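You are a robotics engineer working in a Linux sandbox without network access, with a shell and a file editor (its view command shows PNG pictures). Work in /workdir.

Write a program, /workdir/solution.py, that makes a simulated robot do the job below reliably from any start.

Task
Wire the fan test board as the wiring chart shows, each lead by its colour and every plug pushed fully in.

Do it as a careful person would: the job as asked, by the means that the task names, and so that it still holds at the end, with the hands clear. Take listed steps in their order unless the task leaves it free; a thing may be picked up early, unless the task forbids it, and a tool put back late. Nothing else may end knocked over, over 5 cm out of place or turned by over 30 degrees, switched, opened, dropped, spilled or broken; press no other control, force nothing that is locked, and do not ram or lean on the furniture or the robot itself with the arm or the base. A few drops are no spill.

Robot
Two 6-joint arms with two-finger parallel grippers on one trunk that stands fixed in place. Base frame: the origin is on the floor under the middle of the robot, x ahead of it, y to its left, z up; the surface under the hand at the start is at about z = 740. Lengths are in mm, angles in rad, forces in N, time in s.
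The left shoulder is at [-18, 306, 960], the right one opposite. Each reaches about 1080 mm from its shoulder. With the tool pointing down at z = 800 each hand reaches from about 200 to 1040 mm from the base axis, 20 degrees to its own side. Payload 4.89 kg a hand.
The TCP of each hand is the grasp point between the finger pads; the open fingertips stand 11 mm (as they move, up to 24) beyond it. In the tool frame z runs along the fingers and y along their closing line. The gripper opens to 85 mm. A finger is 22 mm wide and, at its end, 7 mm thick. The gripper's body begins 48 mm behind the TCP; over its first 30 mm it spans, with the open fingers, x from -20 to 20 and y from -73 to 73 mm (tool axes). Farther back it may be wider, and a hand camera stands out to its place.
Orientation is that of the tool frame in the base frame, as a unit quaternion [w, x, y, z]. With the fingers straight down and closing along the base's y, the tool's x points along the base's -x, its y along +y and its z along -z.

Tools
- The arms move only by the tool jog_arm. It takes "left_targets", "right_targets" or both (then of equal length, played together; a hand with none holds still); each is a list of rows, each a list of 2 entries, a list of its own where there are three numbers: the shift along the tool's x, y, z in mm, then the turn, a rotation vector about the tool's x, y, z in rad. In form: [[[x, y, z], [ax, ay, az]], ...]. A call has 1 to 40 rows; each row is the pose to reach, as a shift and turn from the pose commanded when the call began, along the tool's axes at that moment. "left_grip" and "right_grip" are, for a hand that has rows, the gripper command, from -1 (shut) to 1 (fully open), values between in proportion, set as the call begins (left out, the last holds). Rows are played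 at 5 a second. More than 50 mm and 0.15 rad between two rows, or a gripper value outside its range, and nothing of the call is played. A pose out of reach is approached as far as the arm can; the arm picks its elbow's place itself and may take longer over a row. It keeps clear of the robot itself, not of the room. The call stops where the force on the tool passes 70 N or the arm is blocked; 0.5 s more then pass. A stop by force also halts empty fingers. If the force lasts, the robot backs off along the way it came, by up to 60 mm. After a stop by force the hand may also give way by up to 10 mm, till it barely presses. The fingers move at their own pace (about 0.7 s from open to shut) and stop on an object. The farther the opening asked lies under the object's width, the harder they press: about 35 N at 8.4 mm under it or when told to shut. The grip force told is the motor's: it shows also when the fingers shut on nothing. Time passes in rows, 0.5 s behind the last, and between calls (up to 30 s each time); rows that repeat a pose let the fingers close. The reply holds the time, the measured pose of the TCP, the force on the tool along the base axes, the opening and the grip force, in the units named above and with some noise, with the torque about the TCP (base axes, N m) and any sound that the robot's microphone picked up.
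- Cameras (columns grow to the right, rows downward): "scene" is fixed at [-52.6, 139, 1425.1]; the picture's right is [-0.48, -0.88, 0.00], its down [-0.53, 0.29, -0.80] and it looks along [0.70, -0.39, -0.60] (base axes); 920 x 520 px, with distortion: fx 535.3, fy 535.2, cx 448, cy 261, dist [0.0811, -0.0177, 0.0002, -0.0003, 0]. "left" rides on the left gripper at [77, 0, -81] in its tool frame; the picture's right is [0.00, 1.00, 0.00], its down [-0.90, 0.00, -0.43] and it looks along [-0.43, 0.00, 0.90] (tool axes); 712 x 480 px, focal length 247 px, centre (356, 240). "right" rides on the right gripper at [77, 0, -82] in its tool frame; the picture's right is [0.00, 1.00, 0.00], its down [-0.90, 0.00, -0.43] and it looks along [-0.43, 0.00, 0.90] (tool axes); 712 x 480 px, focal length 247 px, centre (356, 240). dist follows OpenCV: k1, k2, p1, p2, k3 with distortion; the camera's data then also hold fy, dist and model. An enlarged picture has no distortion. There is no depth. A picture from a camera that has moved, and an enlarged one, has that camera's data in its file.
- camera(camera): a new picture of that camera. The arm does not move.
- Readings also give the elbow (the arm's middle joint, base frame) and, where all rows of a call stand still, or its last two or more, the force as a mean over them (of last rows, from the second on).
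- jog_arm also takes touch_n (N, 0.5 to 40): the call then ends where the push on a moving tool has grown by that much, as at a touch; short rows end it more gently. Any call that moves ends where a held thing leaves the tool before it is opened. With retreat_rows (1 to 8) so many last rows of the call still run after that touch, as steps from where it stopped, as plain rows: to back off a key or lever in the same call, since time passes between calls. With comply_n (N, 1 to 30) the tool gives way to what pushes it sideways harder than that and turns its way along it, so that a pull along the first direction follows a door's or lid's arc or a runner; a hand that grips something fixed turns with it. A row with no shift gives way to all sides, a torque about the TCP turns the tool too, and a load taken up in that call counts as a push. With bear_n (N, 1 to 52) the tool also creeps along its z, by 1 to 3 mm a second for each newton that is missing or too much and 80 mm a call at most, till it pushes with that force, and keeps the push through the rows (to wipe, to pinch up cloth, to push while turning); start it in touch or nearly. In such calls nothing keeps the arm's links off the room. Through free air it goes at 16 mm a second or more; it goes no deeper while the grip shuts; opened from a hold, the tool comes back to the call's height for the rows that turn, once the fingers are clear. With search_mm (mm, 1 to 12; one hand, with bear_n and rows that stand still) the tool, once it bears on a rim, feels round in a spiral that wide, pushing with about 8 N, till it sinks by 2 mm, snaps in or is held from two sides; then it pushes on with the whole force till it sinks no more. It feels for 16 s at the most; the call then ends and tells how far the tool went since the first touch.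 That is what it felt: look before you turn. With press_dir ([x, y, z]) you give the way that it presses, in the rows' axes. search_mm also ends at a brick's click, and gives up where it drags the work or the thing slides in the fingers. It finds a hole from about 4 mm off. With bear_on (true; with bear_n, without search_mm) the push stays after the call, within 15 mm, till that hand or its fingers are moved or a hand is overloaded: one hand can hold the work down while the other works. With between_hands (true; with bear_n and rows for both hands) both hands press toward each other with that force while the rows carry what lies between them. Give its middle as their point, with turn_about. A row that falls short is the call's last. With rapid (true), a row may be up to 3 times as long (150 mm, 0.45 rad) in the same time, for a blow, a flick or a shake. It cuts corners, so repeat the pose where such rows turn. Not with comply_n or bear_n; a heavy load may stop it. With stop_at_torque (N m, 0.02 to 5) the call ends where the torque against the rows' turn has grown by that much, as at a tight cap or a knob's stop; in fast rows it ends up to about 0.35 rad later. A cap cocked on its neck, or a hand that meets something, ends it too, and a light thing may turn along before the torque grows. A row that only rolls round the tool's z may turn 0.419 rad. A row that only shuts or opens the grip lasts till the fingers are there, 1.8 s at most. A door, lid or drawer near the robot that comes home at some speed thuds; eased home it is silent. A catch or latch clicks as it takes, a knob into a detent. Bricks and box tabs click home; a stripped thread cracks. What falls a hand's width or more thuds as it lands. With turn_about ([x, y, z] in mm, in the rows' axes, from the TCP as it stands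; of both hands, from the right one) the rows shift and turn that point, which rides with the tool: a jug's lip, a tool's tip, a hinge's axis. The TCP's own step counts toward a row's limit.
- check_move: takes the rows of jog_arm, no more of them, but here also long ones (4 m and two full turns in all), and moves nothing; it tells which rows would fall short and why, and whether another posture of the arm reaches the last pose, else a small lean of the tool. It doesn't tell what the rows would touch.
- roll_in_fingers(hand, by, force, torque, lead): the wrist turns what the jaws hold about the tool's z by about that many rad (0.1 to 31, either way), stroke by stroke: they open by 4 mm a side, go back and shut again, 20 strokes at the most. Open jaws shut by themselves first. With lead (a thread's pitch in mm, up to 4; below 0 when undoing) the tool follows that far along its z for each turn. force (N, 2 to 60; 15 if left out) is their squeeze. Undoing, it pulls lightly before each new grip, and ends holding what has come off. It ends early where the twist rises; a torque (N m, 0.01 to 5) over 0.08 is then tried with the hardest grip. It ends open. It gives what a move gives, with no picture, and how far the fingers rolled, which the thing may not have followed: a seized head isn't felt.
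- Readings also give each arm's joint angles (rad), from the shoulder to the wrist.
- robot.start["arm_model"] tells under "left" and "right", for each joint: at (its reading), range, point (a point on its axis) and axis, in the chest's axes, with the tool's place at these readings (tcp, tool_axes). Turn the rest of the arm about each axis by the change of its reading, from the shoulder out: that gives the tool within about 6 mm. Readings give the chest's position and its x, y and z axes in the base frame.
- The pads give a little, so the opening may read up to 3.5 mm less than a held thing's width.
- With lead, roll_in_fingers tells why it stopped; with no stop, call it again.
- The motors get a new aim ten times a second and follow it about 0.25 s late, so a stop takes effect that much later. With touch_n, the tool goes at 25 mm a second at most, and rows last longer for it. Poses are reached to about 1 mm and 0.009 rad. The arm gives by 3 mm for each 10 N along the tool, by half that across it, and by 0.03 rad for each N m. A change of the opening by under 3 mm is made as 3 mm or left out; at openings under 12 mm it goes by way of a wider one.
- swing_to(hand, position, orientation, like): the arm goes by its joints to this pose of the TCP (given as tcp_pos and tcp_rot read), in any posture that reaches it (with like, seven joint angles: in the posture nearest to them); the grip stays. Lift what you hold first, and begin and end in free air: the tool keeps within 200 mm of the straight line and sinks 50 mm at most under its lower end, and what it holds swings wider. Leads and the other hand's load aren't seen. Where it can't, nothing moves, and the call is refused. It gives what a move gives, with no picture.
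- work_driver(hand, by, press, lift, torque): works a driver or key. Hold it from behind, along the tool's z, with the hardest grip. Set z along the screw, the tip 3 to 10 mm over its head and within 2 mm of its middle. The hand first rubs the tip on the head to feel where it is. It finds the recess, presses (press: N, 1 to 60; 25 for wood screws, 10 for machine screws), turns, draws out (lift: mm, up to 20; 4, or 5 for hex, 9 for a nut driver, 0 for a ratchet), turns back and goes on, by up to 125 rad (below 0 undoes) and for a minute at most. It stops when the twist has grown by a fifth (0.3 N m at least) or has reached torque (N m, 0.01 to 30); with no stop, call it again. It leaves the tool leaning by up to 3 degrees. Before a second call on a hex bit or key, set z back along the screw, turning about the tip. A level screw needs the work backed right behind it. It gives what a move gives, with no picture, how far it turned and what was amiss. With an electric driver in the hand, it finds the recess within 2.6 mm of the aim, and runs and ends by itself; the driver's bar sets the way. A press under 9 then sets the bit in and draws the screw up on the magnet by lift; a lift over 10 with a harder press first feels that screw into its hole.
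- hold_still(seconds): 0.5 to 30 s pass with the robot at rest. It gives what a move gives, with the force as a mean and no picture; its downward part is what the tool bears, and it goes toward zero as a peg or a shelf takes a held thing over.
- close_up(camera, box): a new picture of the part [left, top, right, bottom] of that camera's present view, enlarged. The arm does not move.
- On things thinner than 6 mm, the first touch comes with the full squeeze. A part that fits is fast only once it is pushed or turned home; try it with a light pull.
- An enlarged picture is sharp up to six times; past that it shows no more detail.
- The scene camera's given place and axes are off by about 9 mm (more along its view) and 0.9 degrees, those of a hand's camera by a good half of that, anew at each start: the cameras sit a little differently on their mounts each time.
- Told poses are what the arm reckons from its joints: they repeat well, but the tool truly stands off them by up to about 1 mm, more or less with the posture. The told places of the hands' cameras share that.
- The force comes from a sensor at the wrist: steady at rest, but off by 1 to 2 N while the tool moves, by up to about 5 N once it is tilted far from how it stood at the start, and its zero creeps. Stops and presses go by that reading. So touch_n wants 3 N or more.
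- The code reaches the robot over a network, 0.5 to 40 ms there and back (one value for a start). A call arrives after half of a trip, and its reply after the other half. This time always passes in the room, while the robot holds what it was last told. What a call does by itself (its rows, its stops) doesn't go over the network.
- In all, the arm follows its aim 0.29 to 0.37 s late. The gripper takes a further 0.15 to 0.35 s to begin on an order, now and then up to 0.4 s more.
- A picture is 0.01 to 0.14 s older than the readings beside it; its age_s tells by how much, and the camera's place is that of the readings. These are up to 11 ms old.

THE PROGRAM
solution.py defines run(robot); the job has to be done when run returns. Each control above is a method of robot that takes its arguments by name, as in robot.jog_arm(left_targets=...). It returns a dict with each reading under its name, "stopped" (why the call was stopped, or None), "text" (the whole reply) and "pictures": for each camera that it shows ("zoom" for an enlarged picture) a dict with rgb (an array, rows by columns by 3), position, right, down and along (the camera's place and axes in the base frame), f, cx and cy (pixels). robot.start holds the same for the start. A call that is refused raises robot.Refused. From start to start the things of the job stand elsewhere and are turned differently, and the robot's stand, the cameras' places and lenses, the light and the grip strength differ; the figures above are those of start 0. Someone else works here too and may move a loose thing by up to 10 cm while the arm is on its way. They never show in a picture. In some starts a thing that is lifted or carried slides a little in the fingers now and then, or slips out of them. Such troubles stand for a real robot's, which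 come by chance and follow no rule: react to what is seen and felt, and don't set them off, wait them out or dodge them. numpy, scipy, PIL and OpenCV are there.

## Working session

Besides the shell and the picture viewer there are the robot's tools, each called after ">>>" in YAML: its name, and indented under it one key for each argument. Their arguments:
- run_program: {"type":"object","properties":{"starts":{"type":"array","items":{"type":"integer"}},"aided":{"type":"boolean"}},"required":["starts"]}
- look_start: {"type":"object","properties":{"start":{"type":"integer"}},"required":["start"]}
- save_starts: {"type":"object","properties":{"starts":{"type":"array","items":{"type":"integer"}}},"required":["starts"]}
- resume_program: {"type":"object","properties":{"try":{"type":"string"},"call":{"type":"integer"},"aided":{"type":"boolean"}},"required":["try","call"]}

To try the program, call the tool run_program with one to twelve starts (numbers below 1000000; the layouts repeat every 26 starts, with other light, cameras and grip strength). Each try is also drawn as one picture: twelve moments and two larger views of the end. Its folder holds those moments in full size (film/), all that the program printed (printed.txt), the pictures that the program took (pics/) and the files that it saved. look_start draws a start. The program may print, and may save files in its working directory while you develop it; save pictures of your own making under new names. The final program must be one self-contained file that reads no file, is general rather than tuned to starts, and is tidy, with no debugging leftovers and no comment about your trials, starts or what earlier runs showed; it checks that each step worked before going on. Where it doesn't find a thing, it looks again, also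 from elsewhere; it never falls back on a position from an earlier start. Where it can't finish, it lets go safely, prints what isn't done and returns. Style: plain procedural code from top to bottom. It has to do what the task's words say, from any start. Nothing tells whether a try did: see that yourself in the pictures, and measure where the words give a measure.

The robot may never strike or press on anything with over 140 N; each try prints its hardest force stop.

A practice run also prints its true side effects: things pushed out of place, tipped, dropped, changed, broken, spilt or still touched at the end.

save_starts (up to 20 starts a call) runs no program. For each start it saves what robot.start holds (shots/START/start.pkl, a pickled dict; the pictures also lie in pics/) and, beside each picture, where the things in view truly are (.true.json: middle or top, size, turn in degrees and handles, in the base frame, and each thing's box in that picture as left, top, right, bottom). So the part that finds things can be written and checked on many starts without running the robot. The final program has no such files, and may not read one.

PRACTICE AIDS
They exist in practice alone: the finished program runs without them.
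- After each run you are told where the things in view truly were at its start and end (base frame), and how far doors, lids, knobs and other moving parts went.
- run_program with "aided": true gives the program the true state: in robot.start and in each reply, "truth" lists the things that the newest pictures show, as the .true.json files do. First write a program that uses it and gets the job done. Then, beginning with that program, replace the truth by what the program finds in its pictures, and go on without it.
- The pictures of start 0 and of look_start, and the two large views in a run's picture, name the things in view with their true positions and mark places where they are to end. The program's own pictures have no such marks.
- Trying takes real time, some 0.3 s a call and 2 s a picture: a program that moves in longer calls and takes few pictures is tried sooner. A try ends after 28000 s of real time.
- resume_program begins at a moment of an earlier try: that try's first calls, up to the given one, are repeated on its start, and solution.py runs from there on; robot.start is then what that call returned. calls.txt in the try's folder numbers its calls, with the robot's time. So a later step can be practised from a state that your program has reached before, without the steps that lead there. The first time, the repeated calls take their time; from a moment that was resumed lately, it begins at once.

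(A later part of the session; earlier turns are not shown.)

>>> run_program:
  starts: [45,46,47,48,49,51,52,53,54,57,58,59]

```text
start 45: the program ran to its end; ended at 1381 s after 656 calls; force stops 0; side effects: none; picture: runs/024_start45/film.png
truly, at the start (base frame, mm): brown test lead middle [800.0, -97.0, 743.0]; brown test plug middle [830.0, -214.0, 746.0], turned -177.0 degrees; brown test plug middle [782.0, -217.0, 746.0], turned -177.0 degrees; blue test lead middle [445.0, -78.0, 743.0]; blue test plug middle [492.0, -189.0, 746.0], turned -168.0 degrees; blue test plug middle [445.0, -199.0, 746.0], turned -168.0 degrees; white test lead middle [998.0, -177.0, 743.0]; white test plug middle [1071.0, -274.0, 746.0], turned -154.0 degrees; white test plug middle [1027.0, -294.0, 746.0], turned -157.0 degrees; yellow test lead middle [700.0, -158.0, 743.0]; yellow test plug middle [747.0, -269.0, 746.0], turned -169.0 degrees; yellow test plug middle [700.0, -279.0, 746.0], turned -169.0 degrees; red test lead middle [911.0, -108.0, 756.0]; red test plug middle [896.0, -222.0, 746.0], turned 47.0 degrees; red test plug middle [871.0, -220.0, 746.0], turned 7.0 degrees; green test lead middle [608.0, -119.0, 743.0]
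truly, at the end (base frame, mm): brown test lead middle [818.0, -242.0, 772.0]; brown test plug middle [832.0, -313.0, 792.0], turned 180.0 degrees; brown test plug middle [776.0, -314.0, 792.0], turned -180.0 degrees; blue test lead middle [719.0, -199.0, 766.0]; blue test plug middle [742.0, -314.0, 792.0], turned 180.0 degrees; blue test plug middle [686.0, -314.0, 792.0], turned 180.0 degrees; white test lead middle [759.0, -255.0, 791.0]; white test plug middle [933.0, -313.0, 792.0], turned -179.0 degrees; white test plug middle [584.0, -313.0, 792.0], turned 178.0 degrees; yellow test lead middle [760.0, -227.0, 766.0]; yellow test plug middle [900.0, -313.0, 792.0], turned -179.0 degrees; yellow test plug middle [618.0, -314.0, 792.0], turned 180.0 degrees; red test lead middle [760.0, -210.0, 775.0]; red test plug middle [866.0, -314.0, 792.0], turned -180.0 degrees; red test plug middle [652.0, -314.0, 792.0], turned -175.0 degrees; green test lead middle [487.0, -200.0, 768.0]
All 14 plugs are seated.

start 46: the program ran to its end; ended at 693 s after 344 calls; force stops 0; side effects: none; picture: runs/024_start46/film.png
truly, at the start (base frame, mm): brown test lead middle [682.0, 610.0, 743.0]; brown test plug middle [759.0, 521.0, 746.0], turned -149.0 degrees; brown test plug middle [721.0, 494.0, 746.0], turned -152.0 degrees; blue test lead middle [481.0, 398.0, 745.0]; blue test plug middle [530.0, 286.0, 746.0], turned -161.0 degrees; blue test plug middle [494.0, 282.0, 746.0], turned -162.0 degrees; white test lead middle [816.0, 830.0, 743.0]; white test plug middle [855.0, 716.0, 746.0], turned -173.0 degrees; white test plug middle [807.0, 710.0, 746.0], turned -173.0 degrees; yellow test lead middle [567.0, 492.0, 743.0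]; yellow test plug middle [681.0, 452.0, 746.0], turned -121.0 degrees; yellow test plug middle [656.0, 411.0, 746.0], turned -121.0 degrees; red test lead middle [761.0, 642.0, 744.0]; red test plug middle [874.0, 601.0, 746.0], turned -120.0 degrees; red test plug middle [851.0, 559.0, 746.0], turned -122.0 degrees; green test lead middle [518.0, 366.0, 743.0]
truly, at the end (base frame, mm): brown test lead middle [736.0, 525.0, 765.0]; brown test plug middle [844.0, 474.0, 792.0], turned -135.0 degrees; brown test plug middle [805.0, 434.0, 792.0], turned -135.0 degrees; blue test lead middle [678.0, 469.0, 768.0]; blue test plug middle [781.0, 409.0, 792.0], turned -135.0 degrees; blue test plug middle [742.0, 370.0, 792.0], turned -135.0 degrees; white test lead middle [752.0, 462.0, 790.0]; white test plug middle [916.0, 546.0, 792.0], turned -133.0 degrees; white test plug middle [670.0, 298.0, 792.0], turned -136.0 degrees; yellow test lead middle [729.0, 484.0, 774.0]; yellow test plug middle [893.0, 521.0, 792.0], turned -135.0 degrees; yellow test plug middle [693.0, 323.0, 792.0], turned -136.0 degrees; red test lead middle [719.0, 496.0, 774.0]; red test plug middle [868.0, 498.0, 792.0], turned -135.0 degrees; red test plug middle [718.0, 346.0, 792.0], turned -135.0 degrees; green test lead middle [521.0, 310.0, 770.0]
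All 14 plugs are seated.

start 47: the program ran to its end; ended at 749 s after 347 calls; force stops 0; side effects: none; picture: runs/024_start47/film.png
truly, at the start (base frame, mm): brown test lead middle [860.0, -121.0, 744.0]; brown test plug middle [843.0, -240.0, 746.0], turned 159.0 degrees; brown test plug middle [798.0, -223.0, 746.0], turned 159.0 degrees; blue test lead middle [577.0, -154.0, 743.0]; blue test plug middle [564.0, -275.0, 746.0], turned 162.0 degrees; blue test plug middle [518.0, -259.0, 746.0], turned 166.0 degrees; white test lead middle [993.0, -18.0, 743.0]; white test plug middle [1035.0, -132.0, 746.0], turned -171.0 degrees; white test plug middle [988.0, -139.0, 746.0], turned -171.0 degrees; yellow test lead middle [731.0, -67.0, 743.0]; yellow test plug middle [757.0, -185.0, 746.0], turned -179.0 degrees; yellow test plug middle [709.0, -186.0, 746.0], turned -179.0 degrees; red test lead middle [882.0, -6.0, 742.0]; red test plug middle [883.0, -127.0, 746.0], turned 169.0 degrees; red test plug middle [836.0, -118.0, 746.0], turned 169.0 degrees; green test lead middle [575.0, -102.0, 745.0]
truly, at the end (base frame, mm): brown test lead middle [841.0, -201.0, 764.0]; brown test plug middle [882.0, -313.0, 792.0], turned -180.0 degrees; brown test plug middle [826.0, -313.0, 792.0], turned -180.0 degrees; blue test lead middle [764.0, -198.0, 769.0]; blue test plug middle [792.0, -313.0, 792.0], turned -180.0 degrees; blue test plug middle [736.0, -313.0, 792.0], turned -180.0 degrees; white test lead middle [809.0, -256.0, 790.0]; white test plug middle [984.0, -313.0, 792.0], turned -179.0 degrees; white test plug middle [634.0, -313.0, 792.0], turned 179.0 degrees; yellow test lead middle [810.0, -224.0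, 773.0]; yellow test plug middle [950.0, -313.0, 792.0], turned -179.0 degrees; yellow test plug middle [668.0, -312.0, 792.0], turned 179.0 degrees; red test lead middle [815.0, -210.0, 768.0]; red test plug middle [916.0, -313.0, 792.0], turned -180.0 degrees; red test plug middle [702.0, -313.0, 792.0], turned 179.0 degrees; green test lead middle [539.0, -200.0, 770.0]
All 14 plugs are seated.

start 48: the program ran to its end; ended at 701 s after 349 calls; force stops 0; side effects: none; picture: runs/024_start48/film.png
truly, at the start (base frame, mm): brown test lead middle [850.0, -100.0, 744.0]; brown test plug middle [804.0, -213.0, 746.0], turned 146.0 degrees; brown test plug middle [765.0, -186.0, 746.0], turned 148.0 degrees; blue test lead middle [470.0, -124.0, 743.0]; blue test plug middle [493.0, -242.0, 746.0], turned 180.0 degrees; blue test plug middle [445.0, -242.0, 746.0], turned 180.0 degrees; white test lead middle [992.0, -46.0, 743.0]; white test plug middle [1011.0, -165.0, 746.0], turned 178.0 degrees; white test plug middle [963.0, -163.0, 746.0], turned 178.0 degrees; yellow test lead middle [730.0, -167.0, 743.0]; yellow test plug middle [781.0, -279.0, 746.0], turned 169.0 degrees; yellow test plug middle [734.0, -270.0, 746.0], turned 169.0 degrees; red test lead middle [893.0, -77.0, 743.0]; red test plug middle [905.0, -198.0, 746.0], turned 173.0 degrees; red test plug middle [856.0, -193.0, 746.0], turned 175.0 degrees; green test lead middle [580.0, -83.0, 743.0]
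truly, at the end (base frame, mm): brown test lead middle [785.0, -210.0, 769.0]; brown test plug middle [832.0, -313.0, 792.0], turned -180.0 degrees; brown test plug middle [776.0, -313.0, 792.0], turned 180.0 degrees; blue test lead middle [711.0, -198.0, 769.0]; blue test plug middle [742.0, -313.0, 792.0], turned -180.0 degrees; blue test plug middle [686.0, -313.0, 792.0], turned 180.0 degrees; white test lead middle [760.0, -253.0, 792.0]; white test plug middle [934.0, -313.0, 792.0], turned -179.0 degrees; white test plug middle [585.0, -313.0, 792.0], turned 178.0 degrees; yellow test lead middle [764.0, -241.0, 785.0]; yellow test plug middle [900.0, -313.0, 792.0], turned 170.0 degrees; yellow test plug middle [618.0, -312.0, 792.0], turned 179.0 degrees; red test lead middle [754.0, -210.0, 767.0]; red test plug middle [866.0, -313.0, 792.0], turned -179.0 degrees; red test plug middle [652.0, -313.0, 792.0], turned 180.0 degrees; green test lead middle [487.0, -199.0, 770.0]
All 14 plugs are seated.

start 49: the program ran to its end; ended at 749 s after 379 calls; force stops 0; side effects: none; picture: runs/024_start49/film.png
truly, at the start (base frame, mm): brown test lead middle [738.0, -83.0, 744.0]; brown test plug middle [819.0, -178.0, 746.0], turned -148.0 degrees; brown test plug middle [779.0, -192.0, 746.0], turned -146.0 degrees; blue test lead middle [470.0, -103.0, 743.0]; blue test plug middle [517.0, -215.0, 746.0], turned -169.0 degrees; blue test plug middle [470.0, -224.0, 746.0], turned -169.0 degrees; white test lead middle [945.0, -91.0, 743.0]; white test plug middle [986.0, -204.0, 746.0], turned -172.0 degrees; white test plug middle [939.0, -211.0, 746.0], turned -172.0 degrees; yellow test lead middle [698.0, -108.0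, 757.0]; yellow test plug middle [719.0, -228.0, 746.0], turned 153.0 degrees; yellow test plug middle [676.0, -221.0, 746.0], turned 167.0 degrees; red test lead middle [826.0, -129.0, 743.0]; red test plug middle [881.0, -242.0, 746.0], turned -163.0 degrees; red test plug middle [830.0, -245.0, 746.0], turned -162.0 degrees; green test lead middle [624.0, -126.0, 743.0]
truly, at the end (base frame, mm): brown test lead middle [801.0, -198.0, 768.0]; brown test plug middle [832.0, -314.0, 792.0], turned -180.0 degrees; brown test plug middle [776.0, -314.0, 792.0], turned -180.0 degrees; blue test lead middle [706.0, -230.0, 783.0]; blue test plug middle [742.0, -313.0, 792.0], turned -155.0 degrees; blue test plug middle [686.0, -314.0, 792.0], turned 180.0 degrees; white test lead middle [757.0, -250.0, 782.0]; white test plug middle [933.0, -313.0, 792.0], turned -179.0 degrees; white test plug middle [584.0, -313.0, 792.0], turned 179.0 degrees; yellow test lead middle [761.0, -252.0, 776.0]; yellow test plug middle [900.0, -313.0, 792.0], turned 1.0 degrees; yellow test plug middle [618.0, -313.0, 792.0], turned -1.0 degrees; red test lead middle [769.0, -218.0, 773.0]; red test plug middle [866.0, -314.0, 792.0], turned -180.0 degrees; red test plug middle [652.0, -314.0, 792.0], turned 180.0 degrees; green test lead middle [551.0, -237.0, 775.0]
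All 14 plugs are seated.

start 51: the program ran to its end; ended at 676 s after 316 calls; force stops 0; side effects: none; picture: runs/024_start51/film.png
truly, at the start (base frame, mm): brown test lead middle [762.0, -14.0, 743.0]; brown test plug middle [775.0, -135.0, 746.0], turned 180.0 degrees; brown test plug middle [736.0, -129.0, 746.0], turned 171.0 degrees; blue test lead middle [408.0, -51.0, 743.0]; blue test plug middle [490.0, -140.0, 746.0], turned -149.0 degrees; blue test plug middle [449.0, -165.0, 746.0], turned -149.0 degrees; white test lead middle [1040.0, -164.0, 743.0]; white test plug middle [1033.0, -285.0, 746.0], turned 165.0 degrees; white test plug middle [987.0, -272.0, 746.0], turned 165.0 degrees; yellow test lead middle [715.0, -94.0, 743.0]; yellow test plug middle [723.0, -216.0, 746.0], turned 147.0 degrees; yellow test plug middle [683.0, -189.0, 746.0], turned 147.0 degrees; red test lead middle [861.0, -103.0, 743.0]; red test plug middle [949.0, -186.0, 746.0], turned -145.0 degrees; red test plug middle [910.0, -213.0, 746.0], turned -145.0 degrees; green test lead middle [589.0, -76.0, 743.0]
truly, at the end (base frame, mm): brown test lead middle [803.0, -149.0, 767.0]; brown test plug middle [832.0, -263.0, 792.0], turned -180.0 degrees; brown test plug middle [776.0, -263.0, 792.0], turned -180.0 degrees; blue test lead middle [714.0, -147.0, 767.0]; blue test plug middle [742.0, -263.0, 792.0], turned -180.0 degrees; blue test plug middle [686.0, -262.0, 792.0], turned 180.0 degrees; white test lead middle [759.0, -206.0, 790.0]; white test plug middle [934.0, -263.0, 792.0], turned -179.0 degrees; white test plug middle [584.0, -263.0, 792.0], turned 180.0 degrees; yellow test lead middle [751.0, -184.0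, 767.0]; yellow test plug middle [900.0, -263.0, 792.0], turned -180.0 degrees; yellow test plug middle [618.0, -263.0, 792.0], turned 179.0 degrees; red test lead middle [755.0, -158.0, 773.0]; red test plug middle [866.0, -263.0, 792.0], turned -180.0 degrees; red test plug middle [652.0, -262.0, 792.0], turned 180.0 degrees; green test lead middle [486.0, -150.0, 768.0]
All 14 plugs are seated.

start 52: the program ran to its end; ended at 803 s after 401 calls; force stops 0; side effects: none; picture: runs/024_start52/film.png
truly, at the start (base frame, mm): brown test lead middle [706.0, -64.0, 744.0]; brown test plug middle [679.0, -181.0, 746.0], turned 155.0 degrees; brown test plug middle [620.0, -154.0, 746.0], turned 144.0 degrees; blue test lead middle [437.0, -94.0, 743.0]; blue test plug middle [471.0, -210.0, 746.0], turned -175.0 degrees; blue test plug middle [423.0, -215.0, 746.0], turned -175.0 degrees; white test lead middle [894.0, -167.0, 743.0]; white test plug middle [938.0, -279.0, 746.0], turned -170.0 degrees; white test plug middle [891.0, -287.0, 746.0], turned -170.0 degrees; yellow test lead middle [687.0, -136.0, 744.0]; yellow test plug middle [686.0, -258.0, 746.0], turned 170.0 degrees; yellow test plug middle [635.0, -244.0, 746.0], turned 165.0 degrees; red test lead middle [754.0, -175.0, 743.0]; red test plug middle [800.0, -276.0, 746.0], turned -151.0 degrees; red test plug middle [758.0, -299.0, 746.0], turned -152.0 degrees; green test lead middle [619.0, -180.0, 743.0]
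truly, at the end (base frame, mm): brown test lead middle [746.0, -251.0, 768.0]; brown test plug middle [782.0, -363.0, 792.0], turned 180.0 degrees; brown test plug middle [726.0, -363.0, 792.0], turned -180.0 degrees; blue test lead middle [656.0, -248.0, 768.0]; blue test plug middle [692.0, -363.0, 792.0], turned -180.0 degrees; blue test plug middle [636.0, -364.0, 792.0], turned 180.0 degrees; white test lead middle [709.0, -305.0, 793.0]; white test plug middle [883.0, -364.0, 792.0], turned -178.0 degrees; white test plug middle [534.0, -363.0, 792.0], turned 179.0 degrees; yellow test lead middle [708.0, -295.0, 785.0]; yellow test plug middle [850.0, -363.0, 792.0], turned 180.0 degrees; yellow test plug middle [568.0, -364.0, 792.0], turned 179.0 degrees; red test lead middle [727.0, -267.0, 772.0]; red test plug middle [816.0, -364.0, 792.0], turned -180.0 degrees; red test plug middle [602.0, -363.0, 792.0], turned 179.0 degrees; green test lead middle [437.0, -250.0, 771.0]
All 14 plugs are seated.

start 53: the program ran to its end; ended at 641 s after 311 calls; force stops 0; side effects: none; picture: runs/024_start53/film.png
truly, at the start (base frame, mm): brown test lead middle [689.0, 360.0, 743.0]; brown test plug middle [789.0, 291.0, 746.0], turned -136.0 degrees; brown test plug middle [754.0, 258.0, 746.0], turned -136.0 degrees; blue test lead middle [498.0, 166.0, 744.0]; blue test plug middle [580.0, 76.0, 746.0], turned -145.0 degrees; blue test plug middle [539.0, 54.0, 746.0], turned -150.0 degrees; white test lead middle [902.0, 411.0, 743.0]; white test plug middle [1023.0, 414.0, 746.0], turned -100.0 degrees; white test plug middle [1014.0, 367.0, 746.0], turned -100.0 degrees; yellow test lead middle [548.0, 323.0, 743.0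]; yellow test plug middle [656.0, 268.0, 746.0], turned -128.0 degrees; yellow test plug middle [626.0, 231.0, 746.0], turned -128.0 degrees; red test lead middle [763.0, 495.0, 743.0]; red test plug middle [800.0, 379.0, 746.0], turned -174.0 degrees; red test plug middle [752.0, 374.0, 746.0], turned -174.0 degrees; green test lead middle [548.0, 187.0, 743.0]
truly, at the end (base frame, mm): brown test lead middle [750.0, 326.0, 765.0]; brown test plug middle [845.0, 261.0, 792.0], turned -135.0 degrees; brown test plug middle [806.0, 221.0, 792.0], turned -135.0 degrees; blue test lead middle [675.0, 253.0, 768.0]; blue test plug middle [782.0, 197.0, 792.0], turned -135.0 degrees; blue test plug middle [742.0, 157.0, 792.0], turned -135.0 degrees; white test lead middle [753.0, 250.0, 790.0]; white test plug middle [917.0, 333.0, 792.0], turned -134.0 degrees; white test plug middle [669.0, 86.0, 792.0], turned -136.0 degrees; yellow test lead middle [730.0, 272.0, 773.0]; yellow test plug middle [893.0, 309.0, 792.0], turned -134.0 degrees; yellow test plug middle [694.0, 109.0, 792.0], turned -136.0 degrees; red test lead middle [719.0, 282.0, 770.0]; red test plug middle [869.0, 285.0, 792.0], turned -134.0 degrees; red test plug middle [718.0, 133.0, 792.0], turned -135.0 degrees; green test lead middle [528.0, 102.0, 767.0]
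All 14 plugs are seated.

start 54: the program ran to its end; ended at 666 s after 319 calls; force stops 0; side effects: none; picture: runs/024_start54/film.png
truly, at the start (base frame, mm): brown test lead middle [741.0, -42.0, 743.0]; brown test plug middle [785.0, -154.0, 746.0], turned -170.0 degrees; brown test plug middle [738.0, -163.0, 746.0], turned -170.0 degrees; blue test lead middle [443.0, -53.0, 743.0]; blue test plug middle [512.0, -153.0, 746.0], turned -157.0 degrees; blue test plug middle [468.0, -172.0, 746.0], turned -157.0 degrees; white test lead middle [998.0, -109.0, 743.0]; white test plug middle [1019.0, -228.0, 746.0], turned 179.0 degrees; white test plug middle [971.0, -227.0, 746.0], turned 179.0 degrees; yellow test lead middle [672.0, -84.0, 743.0]; yellow test plug middle [692.0, -203.0, 746.0], turned 178.0 degrees; yellow test plug middle [644.0, -201.0, 746.0], turned 178.0 degrees; red test lead middle [830.0, 6.0, 743.0]; red test plug middle [906.0, -87.0, 746.0], turned -152.0 degrees; red test plug middle [864.0, -110.0, 746.0], turned -152.0 degrees; green test lead middle [586.0, -41.0, 743.0]
truly, at the end (base frame, mm): brown test lead middle [795.0, -149.0, 765.0]; brown test plug middle [832.0, -263.0, 792.0], turned -180.0 degrees; brown test plug middle [776.0, -263.0, 792.0], turned -180.0 degrees; blue test lead middle [716.0, -148.0, 767.0]; blue test plug middle [742.0, -263.0, 792.0], turned -180.0 degrees; blue test plug middle [686.0, -263.0, 792.0], turned 180.0 degrees; white test lead middle [759.0, -202.0, 787.0]; white test plug middle [934.0, -263.0, 792.0], turned -179.0 degrees; white test plug middle [585.0, -262.0, 792.0], turned 178.0 degrees; yellow test lead middle [760.0, -174.0, 773.0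]; yellow test plug middle [900.0, -263.0, 792.0], turned -179.0 degrees; yellow test plug middle [618.0, -263.0, 792.0], turned 179.0 degrees; red test lead middle [759.0, -158.0, 777.0]; red test plug middle [866.0, -263.0, 792.0], turned -180.0 degrees; red test plug middle [652.0, -263.0, 792.0], turned 180.0 degrees; green test lead middle [488.0, -149.0, 771.0]
All 14 plugs are seated.

start 57: the program ran to its end; ended at 848 s after 411 calls; force stops 0; side effects: none; picture: runs/024_start57/film.png
truly, at the start (base frame, mm): brown test lead middle [737.0, -138.0, 743.0]; brown test plug middle [817.0, -228.0, 746.0], turned -150.0 degrees; brown test plug middle [775.0, -252.0, 746.0], turned -150.0 degrees; blue test lead middle [435.0, -135.0, 745.0]; blue test plug middle [491.0, -237.0, 746.0], turned -158.0 degrees; blue test plug middle [446.0, -255.0, 746.0], turned -158.0 degrees; white test lead middle [1027.0, -120.0, 743.0]; white test plug middle [1019.0, -240.0, 746.0], turned 165.0 degrees; white test plug middle [973.0, -228.0, 746.0], turned 165.0 degrees; yellow test lead middle [606.0, -96.0, 744.0]; yellow test plug middle [692.0, -186.0, 746.0], turned -149.0 degrees; yellow test plug middle [651.0, -202.0, 746.0], turned -145.0 degrees; red test lead middle [843.0, -146.0, 743.0]; red test plug middle [914.0, -245.0, 746.0], turned -156.0 degrees; red test plug middle [870.0, -264.0, 746.0], turned -156.0 degrees; green test lead middle [529.0, -96.0, 744.0]
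truly, at the end (base frame, mm): brown test lead middle [807.0, -203.0, 760.0]; brown test plug middle [832.0, -313.0, 792.0], turned -180.0 degrees; brown test plug middle [776.0, -313.0, 792.0], turned -180.0 degrees; blue test lead middle [724.0, -200.0, 769.0]; blue test plug middle [742.0, -313.0, 792.0], turned 180.0 degrees; blue test plug middle [686.0, -313.0, 792.0], turned 180.0 degrees; white test lead middle [759.0, -255.0, 786.0]; white test plug middle [934.0, -313.0, 792.0], turned -179.0 degrees; white test plug middle [585.0, -313.0, 792.0], turned 178.0 degrees; yellow test lead middle [755.0, -225.0, 770.0]; yellow test plug middle [900.0, -313.0, 792.0], turned -179.0 degrees; yellow test plug middle [618.0, -313.0, 792.0], turned 179.0 degrees; red test lead middle [754.0, -210.0, 766.0]; red test plug middle [866.0, -313.0, 792.0], turned -179.0 degrees; red test plug middle [652.0, -313.0, 792.0], turned 180.0 degrees; green test lead middle [497.0, -201.0, 768.0]
All 14 plugs are seated.

start 58: the program ran to its end; ended at 636 s after 310 calls; force stops 0; side effects: none; picture: runs/024_start58/film.png
truly, at the start (base frame, mm): brown test lead middle [665.0, 572.0, 743.0]; brown test plug middle [770.0, 513.0, 746.0], turned -131.0 degrees; brown test plug middle [739.0, 476.0, 746.0], turned -131.0 degrees; blue test lead middle [394.0, 381.0, 743.0]; blue test plug middle [510.0, 346.0, 746.0], turned -118.0 degrees; blue test plug middle [488.0, 304.0, 746.0], turned -118.0 degrees; white test lead middle [931.0, 710.0, 743.0]; white test plug middle [1011.0, 619.0, 746.0], turned -150.0 degrees; white test plug middle [969.0, 596.0, 746.0], turned -150.0 degrees; yellow test lead middle [620.0, 497.0, 743.0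]; yellow test plug middle [713.0, 420.0, 746.0], turned -141.0 degrees; yellow test plug middle [676.0, 390.0, 746.0], turned -141.0 degrees; red test lead middle [725.0, 672.0, 743.0]; red test plug middle [826.0, 605.0, 746.0], turned -135.0 degrees; red test plug middle [792.0, 571.0, 746.0], turned -135.0 degrees; green test lead middle [500.0, 466.0, 743.0]
truly, at the end (base frame, mm): brown test lead middle [747.0, 535.0, 763.0]; brown test plug middle [845.0, 473.0, 792.0], turned -135.0 degrees; brown test plug middle [804.0, 435.0, 792.0], turned -135.0 degrees; blue test lead middle [682.0, 473.0, 767.0]; blue test plug middle [782.0, 409.0, 792.0], turned -135.0 degrees; blue test plug middle [741.0, 371.0, 792.0], turned -135.0 degrees; white test lead middle [752.0, 463.0, 789.0]; white test plug middle [917.0, 545.0, 792.0], turned -133.0 degrees; white test plug middle [669.0, 299.0, 792.0], turned -136.0 degrees; yellow test lead middle [732.0, 482.0, 766.0]; yellow test plug middle [893.0, 521.0, 791.0], turned -134.0 degrees; yellow test plug middle [694.0, 322.0, 792.0], turned -136.0 degrees; red test lead middle [718.0, 496.0, 772.0]; red test plug middle [868.0, 498.0, 792.0], turned -135.0 degrees; red test plug middle [718.0, 346.0, 792.0], turned -135.0 degrees; green test lead middle [521.0, 310.0, 771.0]
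All 14 plugs are seated.

start 59: the program ran to its end; ended at 973 s after 522 calls; force stops 0; side effects: none; picture: runs/024_start59/film.png
truly, at the start (base frame, mm): brown test lead middle [806.0, -79.0, 743.0]; brown test plug middle [798.0, -199.0, 746.0], turned 165.0 degrees; brown test plug middle [751.0, -186.0, 746.0], turned 165.0 degrees; blue test lead middle [446.0, -20.0, 743.0]; blue test plug middle [497.0, -130.0, 746.0], turned -167.0 degrees; blue test plug middle [450.0, -141.0, 746.0], turned -167.0 degrees; white test lead middle [984.0, -18.0, 744.0]; white test plug middle [1029.0, -135.0, 746.0], turned -168.0 degrees; white test plug middle [988.0, -131.0, 746.0], turned -163.0 degrees; yellow test lead middle [701.0, -78.0, 743.0]; yellow test plug middle [706.0, -199.0, 746.0], turned 171.0 degrees; yellow test plug middle [658.0, -191.0, 746.0], turned 171.0 degrees; red test lead middle [927.0, -55.0, 744.0]; red test plug middle [927.0, -173.0, 746.0], turned 172.0 degrees; red test plug middle [885.0, -170.0, 746.0], turned 167.0 degrees; green test lead middle [536.0, -95.0, 743.0]
truly, at the end (base frame, mm): brown test lead middle [789.0, -151.0, 765.0]; brown test plug middle [832.0, -264.0, 792.0], turned -180.0 degrees; brown test plug middle [776.0, -264.0, 792.0], turned -180.0 degrees; blue test lead middle [712.0, -148.0, 767.0]; blue test plug middle [742.0, -263.0, 792.0], turned -180.0 degrees; blue test plug middle [686.0, -263.0, 792.0], turned -180.0 degrees; white test lead middle [758.0, -208.0, 790.0]; white test plug middle [585.0, -263.0, 792.0], turned 178.0 degrees; white test plug middle [933.0, -263.0, 792.0], turned -178.0 degrees; yellow test lead middle [760.0, -173.0,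 772.0]; yellow test plug middle [900.0, -263.0, 792.0], turned -179.0 degrees; yellow test plug middle [618.0, -262.0, 792.0], turned 179.0 degrees; red test lead middle [752.0, -159.0, 777.0]; red test plug middle [866.0, -264.0, 792.0], turned -180.0 degrees; red test plug middle [652.0, -264.0, 792.0], turned 180.0 degrees; green test lead middle [500.0, -152.0, 767.0]
All 14 plugs are seated.
```

```bash
cd /workdir && ls runs | tail -14 && cp -r src old/src_024 && python lg.py 024_start45 | cut -c1-215
```

```text
022_start44
023_start39
024_start45
024_start46
024_start47
024_start48
024_start49
024_start51
024_start52
024_start53
024_start54
024_start57
024_start58
024_start59
 23.6 ARM right True [934.7, -324.5, 740.5] [-1.6, 3.1, 7.7]
 25.6 SEAT brown n2 c13 w2 | (152 -111 h2 s0.94) SUPPLY L cost 0.01 | ok h 1 6.5/7 7.9/12 9.5/18 14.0/17
 61.0 SEAT brown n1 c33 w5
 61.0 LAY brown [(82 -95 h36 s0.93)] c33 w5 | lay lift [105.0, -127.0] to [116.0, -187.0] cost 0.90 | landed [(75 -169 h72 s0.95)]
 97.8 SEAT brown n1 c49 w8
 108.7 SEAT brown n1 c57 w11
 119.8 LAY brown [(74 -168 h70 s0.95)] c64 w14 | lay drag [151.0, -194.0] to [110.0, -306.0] cost 3.25 | landed []
 170.7 ROW w 21 [None]
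 170.7 SEAT brown n0 c80 w17
 170.7 LAY brown [] c80 w17 | lay drag [212.0, -287.0] to [49.0, -169.0] cost 2.79 | landed [(65 -226 h154 s0.78)]
 209.5 SEAT brown n1 c109 w24
 223.9 SEAT brown n1 c118 w27
 238.4 LAY brown [(65 -226 h155 s0.78)] c125 w30 | lay lift [86.0, -179.0] to [119.0, -198.0] cost 0.86
 261.3 mv STOP touch_n: 3.5 at [86.0, -177.9, 28.1] to [86.2, -178.6, 23.8] F [0.3, -0.1, 1.5] op 17.9 TOUCH
 264.1 mv ok opening: 0 at [86.1, -177.9, 28.4] to F [-0.5, -0.2, -0.8] op 0.0 | landed []
 287.3 SEAT brown n1 c142 w33 | (134 -213 h-176 s0.82) SWITCH IN cost 0.04 | ok h 2 9.3/8 10.8/14 12.2/21 16.0/21
 334.3 SEAT yellow n2 c168 w37 | (187 -58 h10 s0.97) SWITCH 2 cost 0.01 | ok h 3 7.5/5 9.1/12 13.8/11
 376.7 SEAT yellow n1 c187 w40 | (225 -46 h-39 s0.98) MOTOR MED tilt 0.22 cost 0.13 | ok h 4 7.4/6 9.5/11 13.6/10
 414.9 SEAT blue n2 c206 w43 | (442 -138 h10 s0.98) SUPPLY N cost 0.00 | ok h 5 9.0/4 10.7/9 14.0/11 16.0/17
 460.8 SEAT blue n1 c227 w46 | (463 -121 h-68 s0.96) MOTOR COM flip cost 0.31 | ok h 6 6.2/4 8.6/8 12.5/10
 513.5 SEAT green n2 c246 w49 | (392 -109 h-22 s0.95) CAPACITOR B cost 0.00 | ok h 7 9.0/5 11.9/9 15.1/12
 552.1 SEAT green n1 c266 w52 | (354 -80 h39 s0.98) MOTOR MAIN cost 0.00 | ok h 8 10.7/9 14.0/10
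 584.8 SEAT purple n2 c284 w55 | (562 -67 h9 s0.97) MOTOR AUX cost 0.04 | ok h 9 8.1/5 10.0/11 14.4/12
 623.2 SEAT purple n1 c303 w58 | (603 -57 h-39 s0.97) CAPACITOR A cost 0.12 | ok h 10 9.3/11 10.9/19 15.3/17
 662.0 SEAT red n2 c322 w61
 662.0 LAY red [(36 -105 h-4 s0.80), (56 -112 h-17 s0.69)] c322 w61 | lay drag [18.0, -232.0] to [269.0, -274.0] cost 4.28 | landed [(155 -217 h64 s0.82), (163 -205 h55 s0.82)]
 700.6 SEAT red n2 c338 w64
 700.6 LAY red [(155 -217 h64 s0.82), (163 -205 h55 s0.82)] c338 w64 | lay lift [257.0, -272.0] to [21.0, -117.0] cost 2.00 | landed [(-74 -56 h56 s0.80), (-82 -68 h67 s0.78)]
 758.4 SEAT red n2 c357 w67
 758.4 LAY red [(-74 -56 h56 s0.80), (-82 -68 h67 s0.78)] c357 w67 | lay drag [50.0, -135.0] to [158.0, -204.0] cost 3.90 | landed [(27 -136 h63 s0.83), (35 -124 h55 s0.82)]
 797.5 SEAT red n2 c374 w70
 797.5 LAY red [(27 -136 h63 s0.83), (35 -124 h55 s0.82)] c374 w70 | lay drag [148.0, -205.0] to [251.0, -200.0] cost 4.11 | landed [(114 -172 h80 s0.85), (116 -157 h72 s0.82)]
 828.8 SEAT red n2 c390 w73
 828.8 LAY red [(114 -172 h80 s0.85), (116 -157 h72 s0.82)] c390 w73 | lay drag [261.0, -205.0] to [331.0, -185.0] cost 9.44 | landed [(179 -182 h90 s0.82), (180 -166 h85 s0.79)]
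 860.0 SEAT red n2 c407 w76
 860.0 LAY red [(179 -182 h90 s0.82), (180 -166 h85 s0.79)] c407 w76 | lay drag [297.0, -189.0] to [449.0, -125.0] cost 7.01 | landed [(351 -169 h116 s0.89), (339 -156 h108 s0.87)]
 902.2 SEAT red n2 c424 w79
 902.2 LAY red [(351 -169 h116 s0.89), (339 -156 h108 s0.87)] c424 w79 | lay drag [430.0, -134.0] to [469.0, -125.0] cost 8.09 | landed [(378 -135 h99 s0.85), (386 -150 h110 s0.82)]
 939.8 SEAT red n2 c441 w82
 939.8 LAY red [(378 -135 h99 s0.85), (386 -150 h110 s0.82)] c441 w82 | lay lift [454.0, -130.0] to [72.0, -163.0] cost 5.58 | landed [(6 -124 h60 s0.94), (-0 -154 h86 s0.93)]
1008.0 SEAT red n2 c460 w85 | (5 -124 h59 s0.95) MOTOR HIGH cost 0.03
1023.7 mv STOP touch_n: 3.5 at [17.5, -131.3, 36.7] to [14.7, -129.5, 27.1] F [-1.5, -0.8, -1.3] op 24.4 TOUCH
1026.9 FAILED MOTOR HIGH
1032.4 SEAT red n2 c475 w88 | (5 -124 h60 s0.98) MOTOR HIGH lean 0.25 cost 0.62 | ok h 11 11.1/4 13.8/10 17.5/9
1080.0 SEAT white n2 c497 w91
1080.0 LAY white [(-125 -38 h35 s0.96), (-136 -54 h27 s0.85)] c497 w91 | lay drag [-52.0, -130.0] to [157.0, -160.0] cost 4.87
1113.5 mv ok opening: 0 at [-52.3, -130.0, 26.2] to F [-2.1, -1.8, -0.3] op 1.6 | landed [(-54 -114 h56 s0.98)]
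1148.1 SEAT white n2 c515 w94
1160.4 SEAT white n2 c527 w98
1172.7 LAY white [(-55 -113 h55 s0.97), (54 -86 h45 s0.91)] c537 w102 | lay drag [134.0, -206.0] to [150.0, -261.0] cost 6.08 | landed [(-15 -142 h40 s0.96), (96 -129 h32 s0.86)]
1200.5 SEAT white n2 c556 w106 | (96 -128 h34 s0.89) MOTOR LOW op 18 slide 0 wd 20 cost 1.84 | ok h 12 7.6/8 9.1/15 10.2/22 14.5/23
1244.8 SEAT white n1 c578 w109 | (83 -150 h79 s0.77) SWITCH 1 roll 0.15 cost 2.52
1262.1 mv STOP touch_n: 9.0 at [94.0, -151.4, 32.1] to [3.2, -46.9, 72.9] F [-0.7, -0.8, -0.2] op 12.3 TOUCH
1262.1 ASIDE | lay aside [111.0, -229.0] to [111.0, -229.0] cost 0.63
1275.9 MOVED SWITCH 1 | landed [(94 -235 h104 s0.83)]
1283.4 SEAT white n1 c595 w112 | (94 -235 h104 s0.83) SWITCH 1 roll 0.15 op 18 cost 1.95
1298.9 mv STOP touch_n: 3.5 at [100.9, -234.3, 29.5] to [100.3, -233.7, 27.1] F [-0.4, -0.3, 0.0] op 18.5 TOUCH | ok h 13 10.6/5 12.0/9 13.2/15 17.3/15
1331.4 ROW w 116 [0.4, 0.3, None, -0.1, -0.3, -0.9, -0.7, -0.1, 0.1, -0.0, 0.2, -0.8, -0.7, -0.9]
1334.0 SEAT red n1 c626 w118 | (54 -203 h74 s0.98) SWITCH 3 roll 0.15 cost 0.18 | ok h 14 8.6/6 10.2/13 11.5/18 16.1/18
1377.0 ROW w 122 [-0.2, 0.3, 0.1, -0.1, -0.0, -1.1, -0.7, -0.1, -0.0, -0.0, -0.0, -0.9, -0.7, -1.0]
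1380.7 END cpu 279
```

```bash
cd /workdir && for s in 46 47 48 49 51 52 53 54 57 58 59; do echo "== $s $(grep ROW runs/024_start$s/log.txt | tail -1 | cut -c1-120)"; python lg.py 024_start$s | grep -E "LAY|ASIDE|STOP|FAILED|unconf|EMPTY|REFUSED" | cut -c1-190; done
```

```text
== 46  689.3 ROW w 52 [0.4, -0.4, 0.5, 1.1, -0.4, -1.4, -0.7, -0.4, 1.1, -0.1, -1.9, -1.2, -1.0, -1.4]
 468.8 LAY green [(311 -24 h-18 s0.65)] c227 w36 | lay drag [330.0, -167.0] to [471.0, -200.0] cost 3.99
 481.8 mv STOP touch_n: 3.5 at [330.1, -166.9, 27.6] to [330.1, -166.9, 23.8] F [0.1, 0.1, 1.2] op 18.1 TOUCH | landed [(301 -156 h74 s0.86)]
 569.8 ASIDE | lay aside [349.0, -173.0] to [349.0, -173.0] cost 2.33
== 47  745.5 ROW w 51 [0.1, 0.0, -0.2, -0.7, -0.1, -1.1, -0.8, -0.0, 1.1, -0.0, -1.2, 0.2, -0.6, -0.2]
 395.7 mv STOP bear_n: 12 at [416.2, -33.8, 77.9] to F [-0.2, -1.5, -1.4] op 11.9 the right: [2.1, -10.7, 0.4] | SANK | ok h 9 1.9/18 rise2.6 L0.0 13.0/12 15.5/15 17.8/21
 448.2 LAY green [(334 -131 h6 s0.77), (321 -133 h6 s0.74)] c209 w32 | lay lift [354.0, -219.0] to [594.0, -178.0] cost 2.49 | landed [(563 -92 h15 s0.90), (398 -145 h57 s0.90)]
 580.5 LAY white [(-4 -188 h9 s0.99), (-52 -196 h9 s0.97)] c272 w41 | lay lift [9.0, -237.0] to [298.0, -198.0] cost 3.79 | landed [(346 -188 h-81 s0.98), (5 -162 h75 s0.95)]
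== 48  697.5 ROW w 51 [-1.3, -0.5, 0.1, -0.9, -1.0, -1.0, -0.7, 0.0, 1.2, 0.5, 0.8, -0.4, -0.0, -0.5]
 257.1 mv STOP touch_n: 9.0 at [77.7, -79.1, 107.1] to [34.0, -47.6, 73.5] F [1.0, 2.3, -0.7] op 11.9 TOUCH
 257.1 ASIDE | lay aside [208.0, -98.0] to [208.0, -98.0] cost 0.78
 580.5 ASIDE | lay aside [352.0, -153.0] to [352.0, -153.0] cost 2.57
== 49  745.0 ROW w 60 [0.2, 1.2, 0.0, -0.2, -0.3, -0.8, -0.5, -0.5, -0.0, -0.3, -1.2, -1.2, -1.0, -1.6]
 235.1 mv STOP touch_n: 3.5 at [122.5, -92.6, 36.4] to [121.8, -89.2, 27.1] F [-0.0, 0.8, 0.4] op 17.5 TOUCH
 238.3 FAILED MOTOR HIGH
 296.9 mv STOP touch_n: 3.5 at [218.3, -90.6, 29.8] to [219.1, -88.5, 27.1] F [-0.2, 1.4, -0.1] op 22.8 TOUCH | ok h 7 8.3/7 9.7/14 11.0/20 11.5/26 R12.0 5.7/7 6.0/15 6.1/23 9.4/26
 435.0 mv STOP touch_n: 3.5 at [365.9, -50.6, 68.8] to [367.7, -34.6, 31.0] F [2.4, -0.2, 7.6] op 23.2 TOUCH
 438.2 FAILED SUPPLY N
 456.4 mv STOP touch_n: 3.5 at [364.4, -50.7, 68.9] to [366.5, -34.0, 31.0] F [2.9, 0.5, 8.4] op 23.2 TOUCH
 459.6 FAILED SUPPLY N
 463.5 LAY blue [(369 -21 h-40 s0.93)] c237 w38 | lay lift [325.0, -75.0] to [149.0, -220.0] cost 2.15
 498.0 mv STOP touch_n: 9.0 at [113.5, -220.4, 136.1] to [148.8, -220.5, 31.8] F [1.7, 0.3, -0.1] op 2.0 TOUCH | landed [(64 -202 h69 s0.93)]
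 641.1 ASIDE | lay aside [272.0, -218.0] to [272.0, -218.0] cost 1.96
== 51  671.7 ROW w 48 [0.1, 0.1, 0.1, 0.0, -0.1, -0.3, 1.0, 1.3, 1.1, 0.8, -1.1, 0.1, -0.4, -0.2]
 544.9 LAY white [(-53 -6 h-13 s0.98), (-99 6 h-13 s0.98)] c248 w38 | lay drag [-82.0, -131.0] to [130.0, -214.0] cost 5.61 | landed [(-6 -109 h34 s0.98), (72 -94 h18 s0.79)]
== 52  799.6 ROW w 64 [0.2, -0.4, -1.0, -0.5, -0.1, -0.5, -0.4, 0.2, 0.2, 0.4, -2.1, -0.9, -0.8, -1.2]
 542.4 mv STOP touch_n: 3.5 at [62.2, -56.8, 46.6] to [59.4, -52.2, 31.0] F [-0.8, 1.1, 2.5] op 22.8 TOUCH
 545.9 FAILED SWITCH 3
 562.5 mv STOP touch_n: 3.5 at [60.8, -56.3, 51.0] to [57.3, -49.2, 31.0] F [-1.1, 1.7, 2.6] op 22.8 TOUCH
 566.0 FAILED SWITCH 3
 570.8 LAY red [(52 -38 h59 s0.93)] c273 w45 | lay lift [97.0, -73.0] to [159.0, -223.0] cost 9.21
 581.6 mv STOP touch_n: 3.5 at [97.9, -73.5, 27.5] to [97.3, -72.7, 23.8] F [0.0, -0.1, 0.1] op 18.0 TOUCH
 586.6 mv STOP touch_n: 9.0 at [99.3, -70.8, 55.1] to [158.9, -223.2, 31.8] F [1.2, 3.8, -3.1] op 2.0 TOUCH | landed [(49 -35 h60 s0.91)]
 605.2 mv STOP touch_n: 3.5 at [58.9, -51.6, 42.1] to [56.8, -47.0, 31.0] F [-1.1, 0.5, 1.5] op 23.2 TOUCH
 608.7 FAILED SWITCH 3
 670.9 ASIDE | lay aside [313.0, -139.0] to [313.0, -139.0] cost 2.20
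== 53  636.5 ROW w 48 [-0.0, 1.1, -0.3, -0.3, -0.4, -1.1, -0.7, 0.2, 0.1, 0.8, -1.4, -0.7, 0.2, -1.0]
 519.6 ASIDE | lay aside [289.0, -232.0] to [289.0, -232.0] cost 2.58
 602.8 mv STOP touch_n: 3.5 at [248.0, -213.0, 30.1] to [249.0, -213.3, 27.1] F [1.1, 0.2, 2.1] op 18.0 TOUCH | ok h 14 6.6/5 9.0/10 12.5/11
== 54  662.3 ROW w 48 [0.8, 1.4, 0.9, 0.8, 0.9, -0.4, 0.4, 0.2, 0.3, 1.5, -1.0, 0.1, -0.1, 0.4]
 546.8 ASIDE | lay aside [293.0, -194.0] to [293.0, -194.0] cost 2.30
== 57  844.5 ROW w 63 [-0.3, 0.1, 0.2, -0.6, -0.7, -1.2, -0.0, -0.2, 0.0, 0.2, -0.7, -0.8, 1.0, -0.8]
 276.4 ASIDE | lay aside [193.0, -104.0] to [193.0, -104.0] cost 0.83
 478.1 LAY green [(261 -21 h-34 s0.69)] c218 w32 | lay drag [295.0, -138.0] to [411.0, -214.0] cost 5.10 | landed [(271 -161 h71 s0.93)]
 572.8 ASIDE | lay aside [293.0, -215.0] to [293.0, -215.0] cost 2.49
 694.7 LAY purple [(394 -145 h37 s0.77), (380 -154 h27 s0.71)] c314 w47 | lay lift [401.0, -199.0] to [337.0, -143.0] cost 6.82 | landed [(301 -106 h42 s0.94), (421 -81 h-24 s0.93)]
 765.2 unconfirmed 0 False
 765.2 LAY purple [(291 -116 h55 s0.71)] c354 w55 | lay lift [325.0, -137.0] to [357.0, -146.0] cost 1.00 | landed [(328 -123 h80 s0.93)]
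== 58  631.5 ROW w 48 [-1.4, -0.4, 0.2, -1.2, 0.0, -1.5, 0.8, -0.7, -0.1, 0.2, -0.9, -0.6, -0.4, -0.1]
 2.6 mv STOP at [841.3, 170.1, 549.8] to [1049.0, 166.6, 659.9] F [-0.4, -0.5, 0.7] op 85.1 the right forearm leant on something, up to 32 N | stops so far: 1 | the arm was blocked
 514.9 ASIDE | lay aside [305.0, -228.0] to [305.0, -228.0] cost 2.04
== 59  969.4 ROW w 107 [1.1, 1.4, 0.5, 0.2, 0.0, -1.4, -0.3, -0.2, 1.4, 1.0, -1.3, -0.8, -0.7, -1.0]
 537.6 LAY white [(-89 -142 h54 s0.97), (35 -36 h29 s0.81)] c261 w44 | lay lift [-44.0, -176.0] to [41.0, -129.0] cost 2.65 | landed [(-1 -91 h47 s0.98)]
 697.1 LAY white [(45 -74 h66 s0.80)] c341 w65 | lay drag [254.0, -157.0] to [351.0, -124.0] cost 13.27
 710.1 mv STOP touch_n: 3.5 at [254.2, -155.9, 30.4] to [254.0, -157.2, 23.8] F [1.0, -1.2, 2.5] op 17.8 TOUCH | landed []
 753.0 LAY white [(45 -74 h67 s0.80)] c387 w80 | lay drag [249.0, -160.0] to [349.0, -126.0] cost 14.81
 769.1 mv STOP touch_n: 3.5 at [247.3, -159.9, 29.5] to [248.7, -159.6, 25.2] F [-1.5, -0.0, 0.7] op 17.8 TOUCH
 805.7 LAY white [(52 -80 h65 s0.75)] c419 w88 | lay drag [232.0, -181.0] to [331.0, -125.0] cost 10.06
 816.3 mv STOP touch_n: 3.5 at [232.6, -181.6, 27.7] to [232.5, -181.4, 23.8] F [0.4, -1.7, 2.0] op 23.1 TOUCH
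 841.4 LAY white [(52 -81 h66 s0.77)] c441 w93 | lay drag [221.0, -180.0] to [309.0, -125.0] cost 12.41 | landed []
 879.4 LAY white [(104 -127 h83 s0.68)] c463 w98 | lay drag [304.0, -132.0] to [369.0, -139.0] cost 9.31 | landed [(149 -133 h72 s0.69)]
 950.7 mv STOP bear_n: 12 at [4.4, -35.2, 77.4] to F [1.2, -1.6, -0.8] op 11.9 the right: [-1.0, -4.3, 3.9] | SANK | ok h 15 -4.2/17 rise5.1 L-2.3 -5.3/5 -2.5/8 -2.2/17 -0.8/22 0.4/27 4.7/26
```

```bash
cd /workdir && grep -l -E "leant|blocked" runs/*/log.txt; grep -h -E "leant|blocked" runs/0[12]*/log.txt | cut -c1-260 | tail; head -8 runs/024_start58/log.txt | cut -c1-300; head -6 runs/024_start58/calls.txt; ls runs/024_start58/film runs/024_start58/pics | head -30
```

```text
runs/024_start58/log.txt
   2.6    mv STOP {} at [841.3, 170.1, 549.8] to [1049.0, 166.6, 659.9] F [-0.4, -0.5, 0.7] op 85.1 the right forearm leant on something, up to 32 N | stops so far: 1 | stopped in row 10 (right hand): the arm was blocked; the commanded pose is now the measured
   2.6    mv STOP {} at [841.3, 170.1, 549.8] to [1049.0, 166.6, 659.9] F [-0.4, -0.5, 0.7] op 85.1 the right forearm leant on something, up to 32 N | stops so far: 1 | stopped in row 10 (right hand): the arm was blocked; the commanded pose is now the measured one
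  23.1 ARM left True [926.3, 537.0, 739.9] [1.8, -0.2, 7.5]
  25.4 survey c14 w2
  25.4 SEAT brown ['(175 -91 h4 s0.95)', '(127 -95 h4 s0.94)']
  31.7  closer [129.0, -120.0] w 3
  31.7  plug_in (127 -94 h4 s0.93) SWITCH IN tilt 0.35 roll -0.00  op 24 cost 0.01
  39.3    mv STOP {'touch_n': 3.5} at [127.7, -105.7, 27.6] to [127.9, -105.6, 27.1] F [-0.1, -1.2, 1.2] op 24.8 stops so far: 1 | stopped in row 8 (left hand): the force on the tool changed by as much as was asked; the commanded pose now lies on the row's line, as far along as the tool got
  42.3    mv ok {'opening': 0} at [127.8, -105.6, 28.5] to  F [0.5, -0.9, 1.0] op 12.1 stops so far: 1
1 2.6 s jog_arm
2 4.5 s jog_arm
3 8.4 s jog_arm
4 8.5 s close_up
5 9.9 s jog_arm
6 10.0 s close_up
runs/024_start58/film:
00_0s.png
01_30s.png
02_56s.png
03_78s.png
04_106s.png
05_144s.png
06_186s.png
07_253s.png
08_334s.png
09_417s.png
10_531s.png
11_636s.png

runs/024_start58/pics:
000_left.json
000_left.png
000_right.json
000_right.png
000_scene.json
000_scene.png
005_zoom.json
005_zoom.png
007_zoom.json
007_zoom.png
009_zoom.json
009_zoom.png
012_zoom.json
012_zoom.png
014_zoom.json
```

View /workdir/runs/024_start58/film.png

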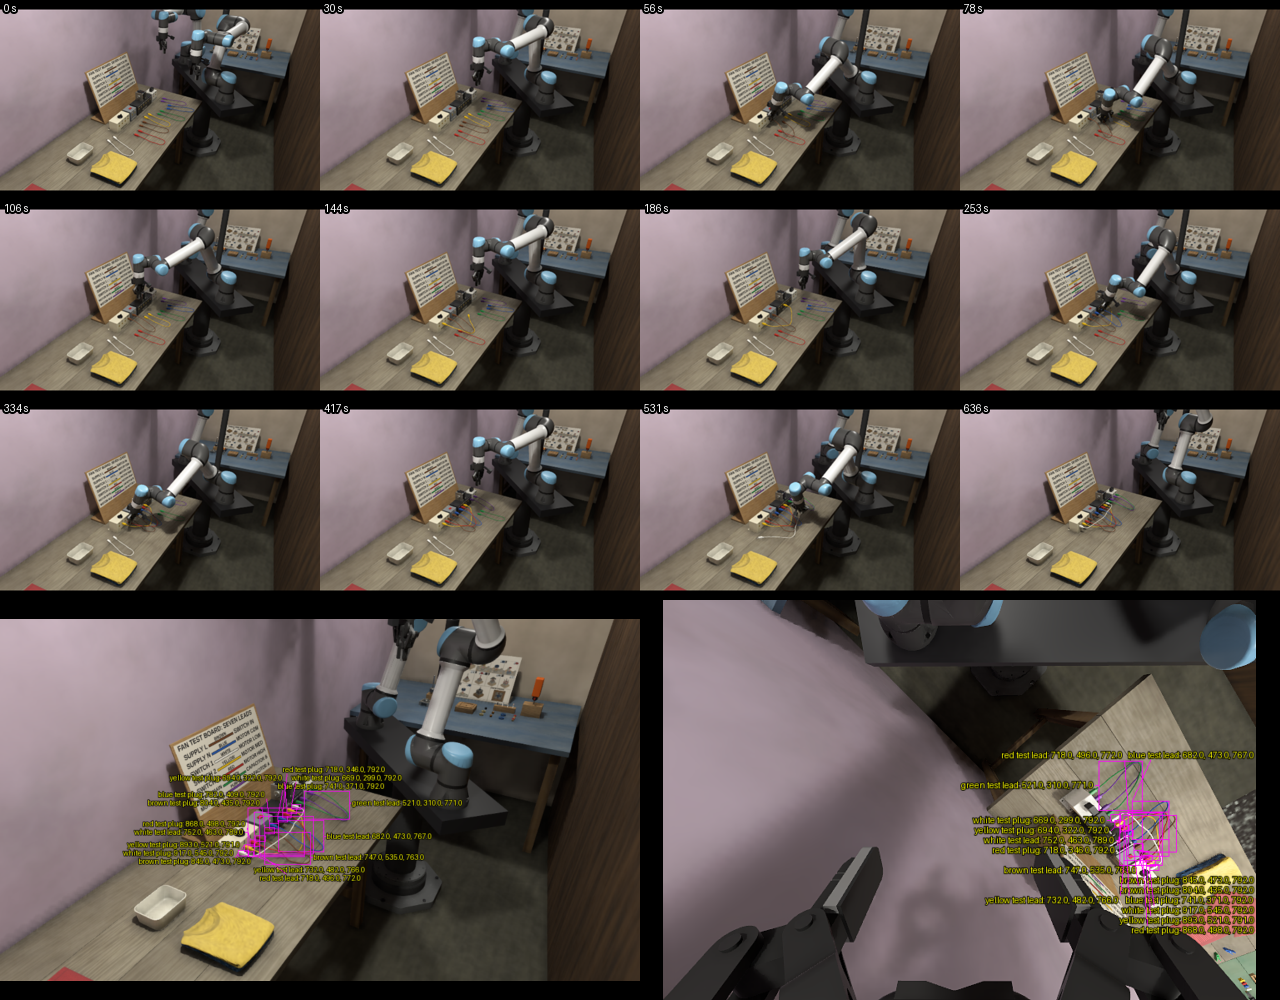

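>>> save_starts:
  starts: [58]

```text
shots/58: start.pkl, pics/000_scene.true.json, pics/000_right.true.json, pics/000_left.true.json
```

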